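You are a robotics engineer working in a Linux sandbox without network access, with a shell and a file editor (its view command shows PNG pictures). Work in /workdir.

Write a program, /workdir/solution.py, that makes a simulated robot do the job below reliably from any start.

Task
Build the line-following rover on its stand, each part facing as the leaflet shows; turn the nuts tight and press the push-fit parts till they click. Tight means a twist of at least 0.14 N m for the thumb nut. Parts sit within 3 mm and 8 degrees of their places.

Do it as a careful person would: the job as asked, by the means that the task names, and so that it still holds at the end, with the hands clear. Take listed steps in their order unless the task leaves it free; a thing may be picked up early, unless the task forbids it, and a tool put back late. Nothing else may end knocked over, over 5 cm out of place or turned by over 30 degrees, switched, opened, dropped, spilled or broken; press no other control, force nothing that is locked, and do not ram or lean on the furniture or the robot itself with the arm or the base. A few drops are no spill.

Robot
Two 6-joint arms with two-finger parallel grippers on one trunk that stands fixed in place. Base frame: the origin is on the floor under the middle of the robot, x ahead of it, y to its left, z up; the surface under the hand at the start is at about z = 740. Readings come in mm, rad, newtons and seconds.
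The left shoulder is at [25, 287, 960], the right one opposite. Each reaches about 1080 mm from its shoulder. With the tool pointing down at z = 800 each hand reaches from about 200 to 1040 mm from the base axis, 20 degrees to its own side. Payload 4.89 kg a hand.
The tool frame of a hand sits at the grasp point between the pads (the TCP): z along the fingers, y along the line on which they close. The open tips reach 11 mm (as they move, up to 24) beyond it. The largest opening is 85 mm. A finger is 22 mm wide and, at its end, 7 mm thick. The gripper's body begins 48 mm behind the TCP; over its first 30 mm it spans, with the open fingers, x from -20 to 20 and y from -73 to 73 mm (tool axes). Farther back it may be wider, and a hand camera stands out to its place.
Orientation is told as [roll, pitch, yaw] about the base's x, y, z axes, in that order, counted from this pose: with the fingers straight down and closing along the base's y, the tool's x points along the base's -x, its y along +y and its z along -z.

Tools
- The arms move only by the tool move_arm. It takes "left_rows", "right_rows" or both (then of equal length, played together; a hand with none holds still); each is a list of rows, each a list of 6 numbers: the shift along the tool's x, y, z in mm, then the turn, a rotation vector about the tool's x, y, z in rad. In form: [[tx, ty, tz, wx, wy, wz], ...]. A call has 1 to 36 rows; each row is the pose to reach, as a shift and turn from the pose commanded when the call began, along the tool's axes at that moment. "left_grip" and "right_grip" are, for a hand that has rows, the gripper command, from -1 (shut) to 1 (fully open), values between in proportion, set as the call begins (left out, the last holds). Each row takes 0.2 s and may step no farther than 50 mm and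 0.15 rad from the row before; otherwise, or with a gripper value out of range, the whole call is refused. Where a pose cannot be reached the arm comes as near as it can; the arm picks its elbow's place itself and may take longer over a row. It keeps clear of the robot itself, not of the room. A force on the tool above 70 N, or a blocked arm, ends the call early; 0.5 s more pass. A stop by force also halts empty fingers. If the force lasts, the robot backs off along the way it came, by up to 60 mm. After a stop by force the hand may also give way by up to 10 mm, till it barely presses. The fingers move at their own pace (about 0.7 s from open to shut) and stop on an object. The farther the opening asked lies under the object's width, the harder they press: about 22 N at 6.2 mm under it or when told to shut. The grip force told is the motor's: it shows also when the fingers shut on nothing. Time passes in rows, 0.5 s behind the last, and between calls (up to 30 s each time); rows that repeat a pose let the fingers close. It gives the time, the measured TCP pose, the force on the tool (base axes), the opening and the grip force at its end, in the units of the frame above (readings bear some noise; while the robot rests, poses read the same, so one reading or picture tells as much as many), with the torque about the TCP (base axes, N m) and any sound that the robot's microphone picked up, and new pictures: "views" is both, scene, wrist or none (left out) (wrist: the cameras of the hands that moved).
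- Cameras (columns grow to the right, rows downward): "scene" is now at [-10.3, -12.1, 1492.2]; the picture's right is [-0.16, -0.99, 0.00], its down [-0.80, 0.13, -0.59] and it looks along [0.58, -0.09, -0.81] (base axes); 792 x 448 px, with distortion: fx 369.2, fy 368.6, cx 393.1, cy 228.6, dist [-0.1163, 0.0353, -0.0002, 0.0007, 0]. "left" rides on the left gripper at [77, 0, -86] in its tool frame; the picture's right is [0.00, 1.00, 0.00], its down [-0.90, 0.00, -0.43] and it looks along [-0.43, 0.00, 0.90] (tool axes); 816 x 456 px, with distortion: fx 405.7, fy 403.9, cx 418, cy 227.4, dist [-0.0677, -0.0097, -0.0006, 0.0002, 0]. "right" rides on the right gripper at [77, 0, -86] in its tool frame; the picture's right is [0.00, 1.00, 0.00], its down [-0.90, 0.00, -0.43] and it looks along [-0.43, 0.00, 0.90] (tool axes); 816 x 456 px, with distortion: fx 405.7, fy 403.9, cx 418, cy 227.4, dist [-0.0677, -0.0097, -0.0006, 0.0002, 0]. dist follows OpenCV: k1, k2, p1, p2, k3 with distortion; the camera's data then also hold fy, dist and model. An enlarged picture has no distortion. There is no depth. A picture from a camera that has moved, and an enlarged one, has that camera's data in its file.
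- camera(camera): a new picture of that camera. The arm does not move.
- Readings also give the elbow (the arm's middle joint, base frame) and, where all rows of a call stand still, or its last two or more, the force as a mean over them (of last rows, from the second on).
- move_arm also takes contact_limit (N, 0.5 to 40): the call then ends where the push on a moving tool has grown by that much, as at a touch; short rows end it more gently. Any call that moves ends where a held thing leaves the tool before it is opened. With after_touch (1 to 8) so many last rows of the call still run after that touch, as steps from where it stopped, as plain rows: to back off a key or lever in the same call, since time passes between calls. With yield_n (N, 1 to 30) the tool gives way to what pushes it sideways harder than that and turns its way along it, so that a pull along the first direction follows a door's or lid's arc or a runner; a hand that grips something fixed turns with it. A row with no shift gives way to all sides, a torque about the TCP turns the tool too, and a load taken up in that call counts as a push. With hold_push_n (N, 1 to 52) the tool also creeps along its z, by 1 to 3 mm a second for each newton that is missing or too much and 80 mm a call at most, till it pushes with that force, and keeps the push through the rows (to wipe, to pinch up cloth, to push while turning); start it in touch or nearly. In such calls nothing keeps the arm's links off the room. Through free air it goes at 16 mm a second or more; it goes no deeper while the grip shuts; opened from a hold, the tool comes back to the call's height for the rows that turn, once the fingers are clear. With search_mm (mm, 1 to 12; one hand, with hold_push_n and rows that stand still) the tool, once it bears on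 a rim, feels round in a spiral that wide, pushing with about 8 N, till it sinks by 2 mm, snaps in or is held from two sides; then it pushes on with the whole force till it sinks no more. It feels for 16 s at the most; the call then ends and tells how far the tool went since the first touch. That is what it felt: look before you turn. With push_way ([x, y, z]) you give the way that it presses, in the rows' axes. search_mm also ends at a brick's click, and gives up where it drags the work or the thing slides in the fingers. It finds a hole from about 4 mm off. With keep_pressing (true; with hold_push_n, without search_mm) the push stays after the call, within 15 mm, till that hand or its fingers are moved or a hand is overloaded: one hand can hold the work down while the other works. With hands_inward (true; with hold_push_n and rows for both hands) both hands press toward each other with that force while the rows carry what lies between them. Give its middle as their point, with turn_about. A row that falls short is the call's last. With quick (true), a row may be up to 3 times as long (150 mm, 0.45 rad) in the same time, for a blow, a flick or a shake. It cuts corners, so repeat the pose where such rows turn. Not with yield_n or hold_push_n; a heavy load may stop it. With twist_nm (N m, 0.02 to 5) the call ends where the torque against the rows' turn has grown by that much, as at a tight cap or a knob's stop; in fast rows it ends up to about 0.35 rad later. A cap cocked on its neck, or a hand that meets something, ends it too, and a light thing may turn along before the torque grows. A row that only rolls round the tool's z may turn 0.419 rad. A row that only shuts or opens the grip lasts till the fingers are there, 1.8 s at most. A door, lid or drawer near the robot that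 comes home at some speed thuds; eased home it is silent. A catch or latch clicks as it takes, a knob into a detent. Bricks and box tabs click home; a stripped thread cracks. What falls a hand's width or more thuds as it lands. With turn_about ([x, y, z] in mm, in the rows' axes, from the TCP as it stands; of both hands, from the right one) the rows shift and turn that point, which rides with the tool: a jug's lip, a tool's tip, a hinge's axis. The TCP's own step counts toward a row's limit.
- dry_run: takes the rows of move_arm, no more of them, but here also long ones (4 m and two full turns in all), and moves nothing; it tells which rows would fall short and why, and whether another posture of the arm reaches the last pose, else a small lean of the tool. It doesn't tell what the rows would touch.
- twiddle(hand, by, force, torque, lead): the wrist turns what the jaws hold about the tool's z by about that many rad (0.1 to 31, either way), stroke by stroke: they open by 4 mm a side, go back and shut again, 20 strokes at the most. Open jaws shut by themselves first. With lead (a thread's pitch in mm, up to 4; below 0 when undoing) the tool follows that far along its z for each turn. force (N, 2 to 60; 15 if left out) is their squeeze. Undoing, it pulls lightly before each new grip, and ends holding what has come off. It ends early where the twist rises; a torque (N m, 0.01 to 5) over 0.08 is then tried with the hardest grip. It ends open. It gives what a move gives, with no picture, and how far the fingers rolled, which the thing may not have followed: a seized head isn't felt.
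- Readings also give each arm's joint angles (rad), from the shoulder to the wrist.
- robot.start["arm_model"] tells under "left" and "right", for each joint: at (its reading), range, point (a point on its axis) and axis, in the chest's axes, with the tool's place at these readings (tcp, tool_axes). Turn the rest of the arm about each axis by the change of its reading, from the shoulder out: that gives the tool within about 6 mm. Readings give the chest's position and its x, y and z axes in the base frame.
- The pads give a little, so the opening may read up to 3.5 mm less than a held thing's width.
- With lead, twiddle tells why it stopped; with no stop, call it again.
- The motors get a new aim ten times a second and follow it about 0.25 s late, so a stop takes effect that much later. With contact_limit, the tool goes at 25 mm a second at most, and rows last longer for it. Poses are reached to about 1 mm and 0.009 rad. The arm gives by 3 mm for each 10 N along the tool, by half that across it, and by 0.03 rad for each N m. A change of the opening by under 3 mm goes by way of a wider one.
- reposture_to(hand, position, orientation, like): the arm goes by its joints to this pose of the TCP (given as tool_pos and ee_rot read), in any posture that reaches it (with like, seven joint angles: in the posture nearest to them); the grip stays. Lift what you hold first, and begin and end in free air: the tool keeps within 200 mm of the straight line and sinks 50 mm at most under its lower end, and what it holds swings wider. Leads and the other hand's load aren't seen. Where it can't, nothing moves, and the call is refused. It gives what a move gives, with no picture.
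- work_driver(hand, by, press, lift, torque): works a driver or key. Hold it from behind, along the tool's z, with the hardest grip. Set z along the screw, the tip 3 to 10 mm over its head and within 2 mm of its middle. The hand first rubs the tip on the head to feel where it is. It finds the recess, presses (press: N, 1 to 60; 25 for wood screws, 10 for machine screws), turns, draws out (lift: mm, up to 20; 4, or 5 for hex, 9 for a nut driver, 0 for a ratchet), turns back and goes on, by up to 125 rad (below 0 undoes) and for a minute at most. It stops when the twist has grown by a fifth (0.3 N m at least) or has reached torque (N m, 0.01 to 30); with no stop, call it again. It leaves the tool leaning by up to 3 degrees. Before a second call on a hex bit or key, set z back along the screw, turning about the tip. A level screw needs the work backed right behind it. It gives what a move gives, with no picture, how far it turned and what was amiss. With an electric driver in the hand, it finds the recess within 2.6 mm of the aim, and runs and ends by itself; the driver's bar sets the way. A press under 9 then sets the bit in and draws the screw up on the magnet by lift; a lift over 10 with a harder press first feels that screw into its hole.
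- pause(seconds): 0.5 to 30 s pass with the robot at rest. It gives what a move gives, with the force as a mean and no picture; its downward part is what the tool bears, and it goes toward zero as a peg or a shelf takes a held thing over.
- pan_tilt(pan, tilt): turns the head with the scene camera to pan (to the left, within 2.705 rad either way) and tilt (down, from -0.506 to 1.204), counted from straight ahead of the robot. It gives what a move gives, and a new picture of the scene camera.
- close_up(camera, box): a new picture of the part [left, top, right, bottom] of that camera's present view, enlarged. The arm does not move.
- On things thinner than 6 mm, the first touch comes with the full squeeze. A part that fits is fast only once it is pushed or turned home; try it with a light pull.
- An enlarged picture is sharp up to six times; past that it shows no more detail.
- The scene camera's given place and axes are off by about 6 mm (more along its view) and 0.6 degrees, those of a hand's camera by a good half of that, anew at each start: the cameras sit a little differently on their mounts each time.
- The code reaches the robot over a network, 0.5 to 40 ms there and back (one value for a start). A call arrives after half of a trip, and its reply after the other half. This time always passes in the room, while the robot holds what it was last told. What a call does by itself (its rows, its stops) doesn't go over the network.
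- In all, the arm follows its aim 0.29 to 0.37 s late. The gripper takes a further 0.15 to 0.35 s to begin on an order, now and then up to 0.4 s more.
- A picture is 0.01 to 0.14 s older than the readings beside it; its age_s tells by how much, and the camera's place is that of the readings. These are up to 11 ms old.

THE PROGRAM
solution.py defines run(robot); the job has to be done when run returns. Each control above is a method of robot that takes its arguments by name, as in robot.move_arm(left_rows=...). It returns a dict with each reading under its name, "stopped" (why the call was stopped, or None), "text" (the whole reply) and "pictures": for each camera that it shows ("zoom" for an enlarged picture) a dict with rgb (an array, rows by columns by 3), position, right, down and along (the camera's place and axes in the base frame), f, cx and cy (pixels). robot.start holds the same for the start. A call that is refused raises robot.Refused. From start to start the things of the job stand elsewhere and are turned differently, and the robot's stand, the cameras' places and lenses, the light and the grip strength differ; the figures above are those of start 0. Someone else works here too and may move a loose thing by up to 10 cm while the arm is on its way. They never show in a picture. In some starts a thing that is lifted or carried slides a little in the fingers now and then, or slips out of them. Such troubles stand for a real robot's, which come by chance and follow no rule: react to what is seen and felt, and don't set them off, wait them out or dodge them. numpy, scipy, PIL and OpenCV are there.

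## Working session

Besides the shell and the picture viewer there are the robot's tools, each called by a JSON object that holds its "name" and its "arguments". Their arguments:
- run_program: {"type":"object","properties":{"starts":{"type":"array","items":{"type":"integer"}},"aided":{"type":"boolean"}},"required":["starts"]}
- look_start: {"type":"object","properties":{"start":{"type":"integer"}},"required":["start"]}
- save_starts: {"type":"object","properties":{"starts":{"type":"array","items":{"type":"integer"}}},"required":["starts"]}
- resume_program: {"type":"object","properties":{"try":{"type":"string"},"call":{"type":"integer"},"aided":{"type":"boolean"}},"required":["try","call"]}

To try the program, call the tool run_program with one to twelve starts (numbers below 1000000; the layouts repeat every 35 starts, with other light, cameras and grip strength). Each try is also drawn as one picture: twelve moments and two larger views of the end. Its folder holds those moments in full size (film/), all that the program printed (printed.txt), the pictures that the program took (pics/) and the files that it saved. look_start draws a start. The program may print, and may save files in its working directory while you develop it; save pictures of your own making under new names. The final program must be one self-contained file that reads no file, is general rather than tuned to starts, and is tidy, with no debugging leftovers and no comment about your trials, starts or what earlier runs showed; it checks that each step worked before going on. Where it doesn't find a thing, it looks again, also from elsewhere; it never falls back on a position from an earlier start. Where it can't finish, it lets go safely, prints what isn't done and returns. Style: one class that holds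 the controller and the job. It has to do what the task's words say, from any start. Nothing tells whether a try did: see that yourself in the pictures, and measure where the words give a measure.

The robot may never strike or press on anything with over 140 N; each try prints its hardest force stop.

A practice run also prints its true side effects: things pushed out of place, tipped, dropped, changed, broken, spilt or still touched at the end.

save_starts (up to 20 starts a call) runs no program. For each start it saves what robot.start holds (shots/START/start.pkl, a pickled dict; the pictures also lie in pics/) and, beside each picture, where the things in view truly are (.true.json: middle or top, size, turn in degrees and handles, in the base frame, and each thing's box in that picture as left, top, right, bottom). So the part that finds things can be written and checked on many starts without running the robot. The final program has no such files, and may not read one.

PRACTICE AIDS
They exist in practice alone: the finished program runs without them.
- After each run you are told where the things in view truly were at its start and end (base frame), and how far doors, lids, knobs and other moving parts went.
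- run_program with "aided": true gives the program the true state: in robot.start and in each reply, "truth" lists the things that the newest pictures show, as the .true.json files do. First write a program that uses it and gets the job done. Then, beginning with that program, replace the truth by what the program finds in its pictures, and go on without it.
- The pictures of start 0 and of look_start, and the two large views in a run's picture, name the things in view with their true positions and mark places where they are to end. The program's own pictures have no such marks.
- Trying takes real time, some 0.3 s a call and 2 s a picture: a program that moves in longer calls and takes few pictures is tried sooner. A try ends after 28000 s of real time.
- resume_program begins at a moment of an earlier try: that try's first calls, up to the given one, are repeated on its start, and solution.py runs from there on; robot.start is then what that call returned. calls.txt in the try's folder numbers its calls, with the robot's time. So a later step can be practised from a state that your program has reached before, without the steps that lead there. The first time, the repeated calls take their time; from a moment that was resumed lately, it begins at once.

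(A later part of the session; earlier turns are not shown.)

View /workdir/tmp/m2.png

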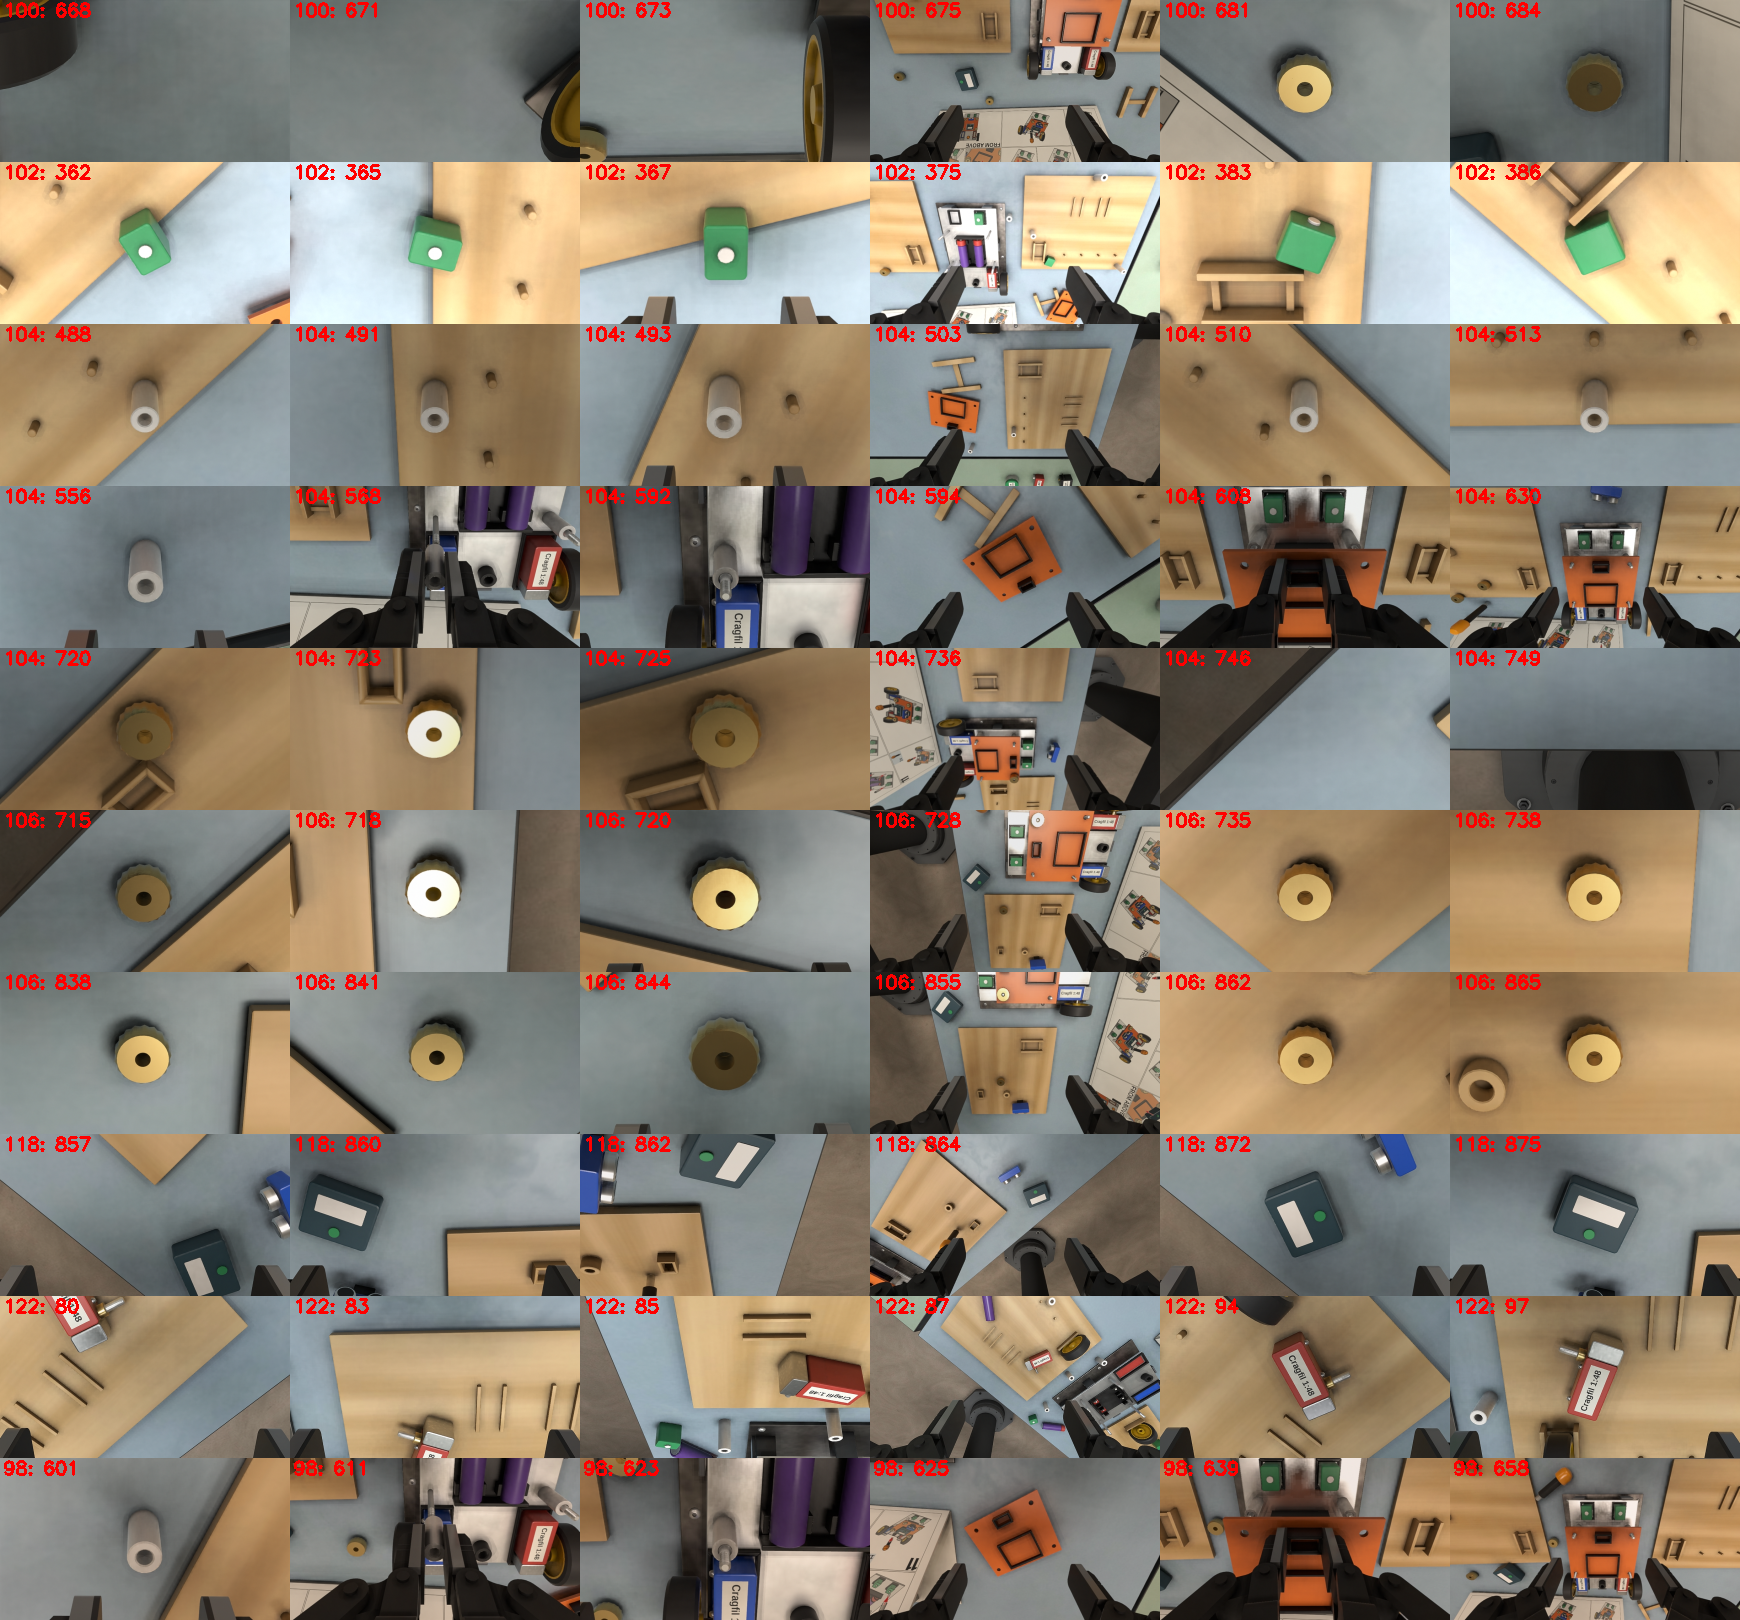

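```bash
cd /workdir && nproc && uptime && python - <<'E'
import solution as S
seen=set()
for n,v in vars(S).items():
    if isinstance(v,S.Record) and hasattr(v,'engage') and hasattr(v,'name'):
        print(n,{k:(x if not hasattr(x,'__len__') else len(x)) for k,x in vars(v).items() if k in('holds','grips')}, sorted({round(float(g.width),1) for g in getattr(v,'holds',getattr(v,'grips',[]))}))
E
grep -n "holding(\|dropped(" src/f_job.py; sed -n 110,134p src/d_arm.py; sed -n 783,803p src/f_job.py; sed -n 879,896p src/f_job.py
for r in $(ls runs | cut -d_ -f1 | sort -u | tail -22); do echo $r $(ls -d runs/${r}_* | wc -l) $(stat -c %y runs/${r}_*/film.png | sort | sed -n '1p;$p' | cut -c12-16) $(stat -c %y runs/${r}_*/solution.py | sort | head -1 | cut -c12-16); done
```

```text
2
 18:00:33 up  5:51,  0 users,  load average: 0.04, 0.03, 0.20
RED_MOTOR {'holds': 4} [21.6, 22.0, 55.6]
BLUE_MOTOR {'holds': 4} [21.6, 22.0, 55.6]
WHEEL {'holds': 2} [56.0]
CELL {'holds': 3} [18.0]
SENSOR {'holds': 3} [16.0, 21.0, 22.0]
SPACER {'holds': 2} [12.0]
DECK {'holds': 4} [15.0, 25.0, 47.0, 57.0]
NUT {'holds': 2} [21.0]
CONTROLLER {'holds': 3} [19.0, 40.0, 50.0]
SONAR {'holds': 2} [19.5, 44.0]
MAST {'holds': 2} [14.0, 22.0]
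CHASSIS {'holds': 0} []
STAND {'holds': 0} []
DECK_REST {'holds': 0} []
LEAFLET {'holds': 0} []
LEAFLET_FOOT {'holds': 0} []
99:            if left < 0.5 or self.owed != owed or self.resistance(hand, way) > most or self.dropped(hand):
147:        if not self.dropped(hand):
712:    def holding(self, hand):
715:    def dropped(self, hand):
716:        return self.load is not None and not self.holding(hand)
736:            if self.holding(hand):
786:        if self.holding(hand) and self.travel(hand, shifted(goal, 20 * Z)):
788:        elif self.holding(hand):
791:        if self.holding(hand):
837:            if self.dropped(hand) or self.owed > owed:
864:            if self.dropped(hand) or self.owed > due(part):
867:            if not arrived or self.dropped(hand):
871:        if self.holding(hand):
889:        if part is NUT and self.holding(hand):
891:        felt_home = self.holding(hand) and not due(part) and self.short(hand, step) < 2.5
1059:            if self.holding(hand):
def grips(part, awkward):
    """The ways to hold a part that keep the gripper off it, each with the tool's pose in the part's frame and a cost.

    The awkward ones have the part beside the middle of the pads, or pinch it from its ends.
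    """
    ways, own, found = list(part.holds), cloud_of(part.body.skin), []
    if awkward and part.spin is not None:
        axis, size = np.eye(3)[part.spin], part.body.high - part.body.low
        ways.append(hold((part.body.high + part.body.low) / 2, axis, size @ axis, 0.55 * size * (1 - axis), 4))
    for (rank, way), sign, angle, less, aside in itertools.product(
            enumerate(ways), (1, -1), np.arange(24) * np.pi / 12, (0, 1.5, 3, 5, 7, 9), range(-12, 13, 4)):
        if (aside != 0 or rank == len(part.holds)) != awkward:
            continue
        across, depth = sign * way.across, way.depth - less
        along = turn(across * angle) @ np.roll(way.across, 1)
        axes = np.c_[np.cross(across, along), across, along]
        touch = way.touch @ axes
        bite = np.minimum(depth - touch[:, 2], 11 - np.abs(touch[:, 0] - aside)).max()
        tool = pose(way.centre + axes @ (aside, 0, depth - tip(way.width)), axes)
        if bite >= (2 if awkward else 3) and nearest(gripper(way.width + 2, way.width + 8), tool, own, 1, 0.4) > 0.4:
            cost = 0.3 * rank + 0.15 * less + 0.5 * max(4 - bite, 0) + 0.1 * abs(aside)
            found.append(Record(tool=tool, width=way.width, cost=cost))
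    return found


    def put_down(self, hand, place):
        """Sets the held part down at a pose, or failing that, right below where it is."""
        goal = place @ inverse(self.load.pose)
        if self.holding(hand) and self.travel(hand, shifted(goal, 20 * Z)):
            self.move(hand, shifted(goal, -4 * Z), stride=3, contact_limit=3)
        elif self.holding(hand):
            here = self.tool(hand)
            self.move(hand, shifted(here, (self.table - here[2, 3]) * Z), stride=5, contact_limit=3)
        if self.holding(hand):
            self.let_go(hand, 10)
        else:
            self.lose(hand)

    def put_aside(self, hand):
        """Sets the held part down in a free place, turned as it is."""
        part = thing(self.load.kind, self.tool(hand) @ self.load.pose)
        axes, cloud = part.pose[:3, :3], self.obstacles()
        places = [pose(spot + Z * lowest(part.body, axes), axes) for spot in self.free_spots(part, ())]
        self.put_down(hand, min(places, default=part.pose, key=lambda place: self.hardship(
            hand, shifted(place, 3 * Z) @ inverse(self.load.pose), (self.width(hand), self.width(hand) + 10), cloud)))

    def finish(self, hand, step):
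        """Takes the held part, which is past its seat's rim, home and lets it go. True if it is then fast there.

        A wheel is let go just short of home and prodded, for in a firm grip it would lever its motor out.
        """
        part, way = step.kind, self.way(step)
        if part.push and self.owed > 0:
            self.advance(hand, way, self.short(hand, step) + (-3 if part is WHEEL else 6), part.push)
        elif not part.push:
            self.advance(hand, way, self.short(hand, step) + 2, 5 if part is NUT else 8)
        if part is NUT and self.holding(hand):
            self.tighten(hand, step)
        felt_home = self.holding(hand) and not due(part) and self.short(hand, step) < 2.5
        part = self.let_go(hand, 10 if part is NUT else 4.5)
        self.stay(hand, 1, OPEN)
        view = self.look(hand, part.pose[:3, 3], 1.2 * size_of(part.body) + 20, self.bases.values())
        return self.secure(part, step, [view], -0.05 if felt_home else FAINT)

018 1 00:00 00:00 19:54
019 8 00:00 00:00 20:04
020 10 00:00 00:00 20:13
021 4 00:00 00:00 21:43
022 6 00:00 00:00 23:39
023 1 00:00 00:00 00:38
024 10 00:00 00:00 01:09
025 1 00:00 00:00 01:10
026 10 00:00 00:00 01:20
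027 1 00:00 00:00 04:29
028 10 00:00 00:00 04:46
029 1 00:00 00:00 06:53
030 10 00:00 00:00 07:06
031 1 00:00 00:00 12:22
032 10 00:00 00:00 12:31
033 10 00:00 00:00 13:17
034 10 00:00 00:00 14:12
037 10 00:00 00:00 15:48
038 10 00:00 00:00 17:00
039 1 00:00 00:00 17:51
040 1 00:00 00:00 17:58
041 1 00:00 00:00 17:59
```

```bash
cd /workdir && cat > tmp/r16.py <<'E'
import cv2,glob,numpy as np
rows=[]
for d in sorted(glob.glob('/workdir/runs/038_*')):
    if d.endswith('start99'): continue
    z=sorted(glob.glob(d+'/pics/*_zoom.png'),key=lambda p:int(p.split('/')[-1].split('_')[0]))
    r=np.hstack([cv2.resize(cv2.imread(z[k])[:,130:686],(270,220),interpolation=cv2.INTER_AREA) for k in (-11,-6,-1)]).copy()
    cv2.putText(r,d.split('start')[-1],(3,16),0,0.6,(0,255,255),2); rows.append(r)
    print(d[-8:],sum('twiddle' in l for l in open(d+'/calls.txt')))
rows+=[rows[0]*0]*(len(rows)%2)
cv2.imwrite('/workdir/tmp/m.png',np.vstack([np.hstack(rows[i:i+2]) for i in range(0,len(rows),2)]))
E
python tmp/r16.py; sed -n 845,858p src/f_job.py; sed -n 915,934p src/f_job.py; md5sum solution.py runs/038_start98/solution.py
```

```text
start100 12
start101 12
start102 12
start104 12
start106 12
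start113 12
start118 12
start122 12
_start98 12
    def tighten(self, hand, step):
        """Turns the held nut, which sits on its stud, until the twist says that it is tight."""
        nut = apply(self.tool(hand), self.load.pose[:3, 3])
        place = np.r_[nut[:2], self.seat_of(step)[2, 3] + 0.7 + tip(self.load.grip.width)]
        self.stay(hand, 1, self.load.grip.width + 8)
        for _ in range(6):
            axes = self.tool(hand)[:3, :3]
            self.home_in(hand, pose(place, between(axes[:, 2], -Z) @ axes), 0.5)
            self.state = self.robot.twiddle(hand=hand, by=25, lead=0.05, torque=TIGHT)
            self.listen()
            if 'torque asked for' in self.state['text']:
                self.owed -= 1
                break

    def secure(self, part, step, views, least=FAINT):
        """Checks that a part is fast and sits true in its seat, pressing home what lacks its click. True if so."""
        base, middle = self.bases[step.on], self.seat_of(step)[:3, 3]
        for pressed in range(3):
            self.track(base, views, part)
            sight = between(Z, middle - views[0].eye)
            belief = stiffness((2, 2, 0.15 if len(views) < 2 else 2), 0.05, sight)
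            fit = fitted(part.body, self.seat_of(step), views, (3, 1.5, 0.8), belief)
            shift, angle = difference(part.kind, fit.pose, self.seat_of(step))
            there = fit.share > least
            if there and shift < 2.4 and angle < 0.11 and (self.owed <= 0 or (pressed > 1 and part.kind.push)):
                return self.accept(part, step, fit.pose)
            if pressed == 2 or not ((self.popped or part.kind.push) and (there or self.owed <= 0 or not pressed)):
                break
            self.refasten([step] + (self.done if self.popped else []), middle, part, 0)
            views = []
            for _ in range(2):
                self.look_anew(hand_for(middle), middle, 1.2 * size_of(part.body) + 20, views, without=part)
        return part.kind.push > 0 and self.owed <= 0 and self.accept(part, step, self.seat_of(step))

2d64fee9be74ab45dac2610b3e9eab30  solution.py
2d64fee9be74ab45dac2610b3e9eab30  runs/038_start98/solution.py
```

View /workdir/tmp/m.png

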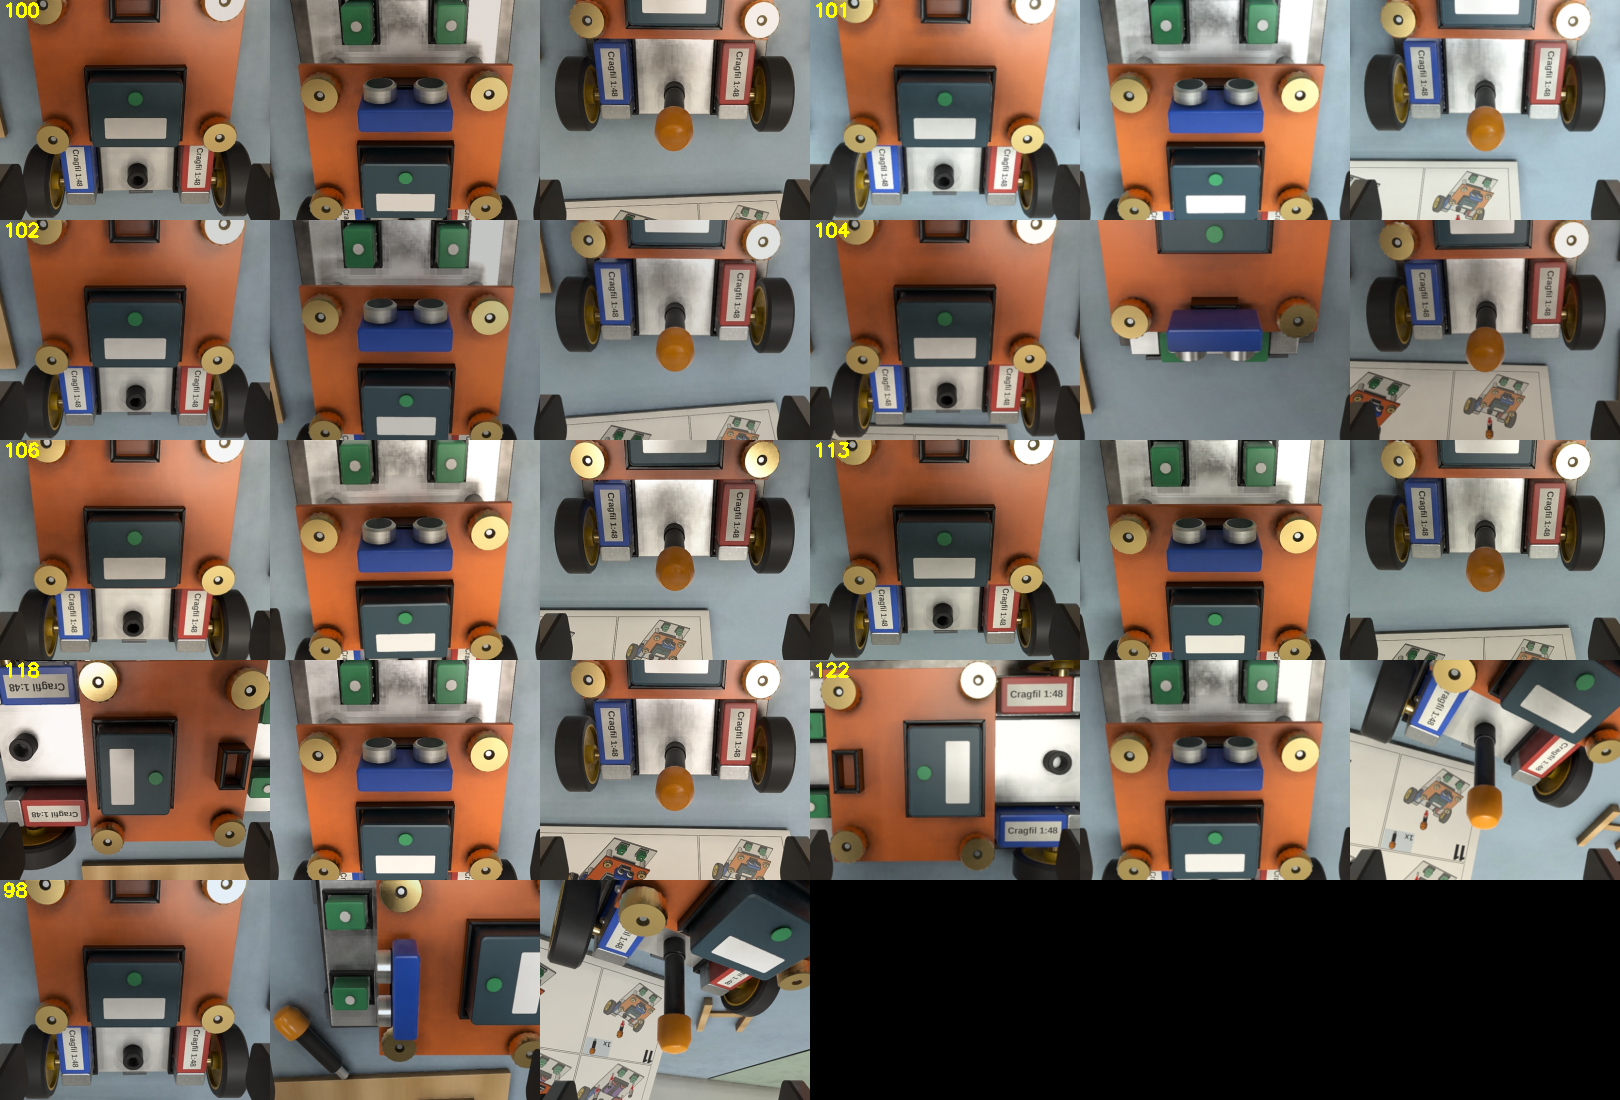

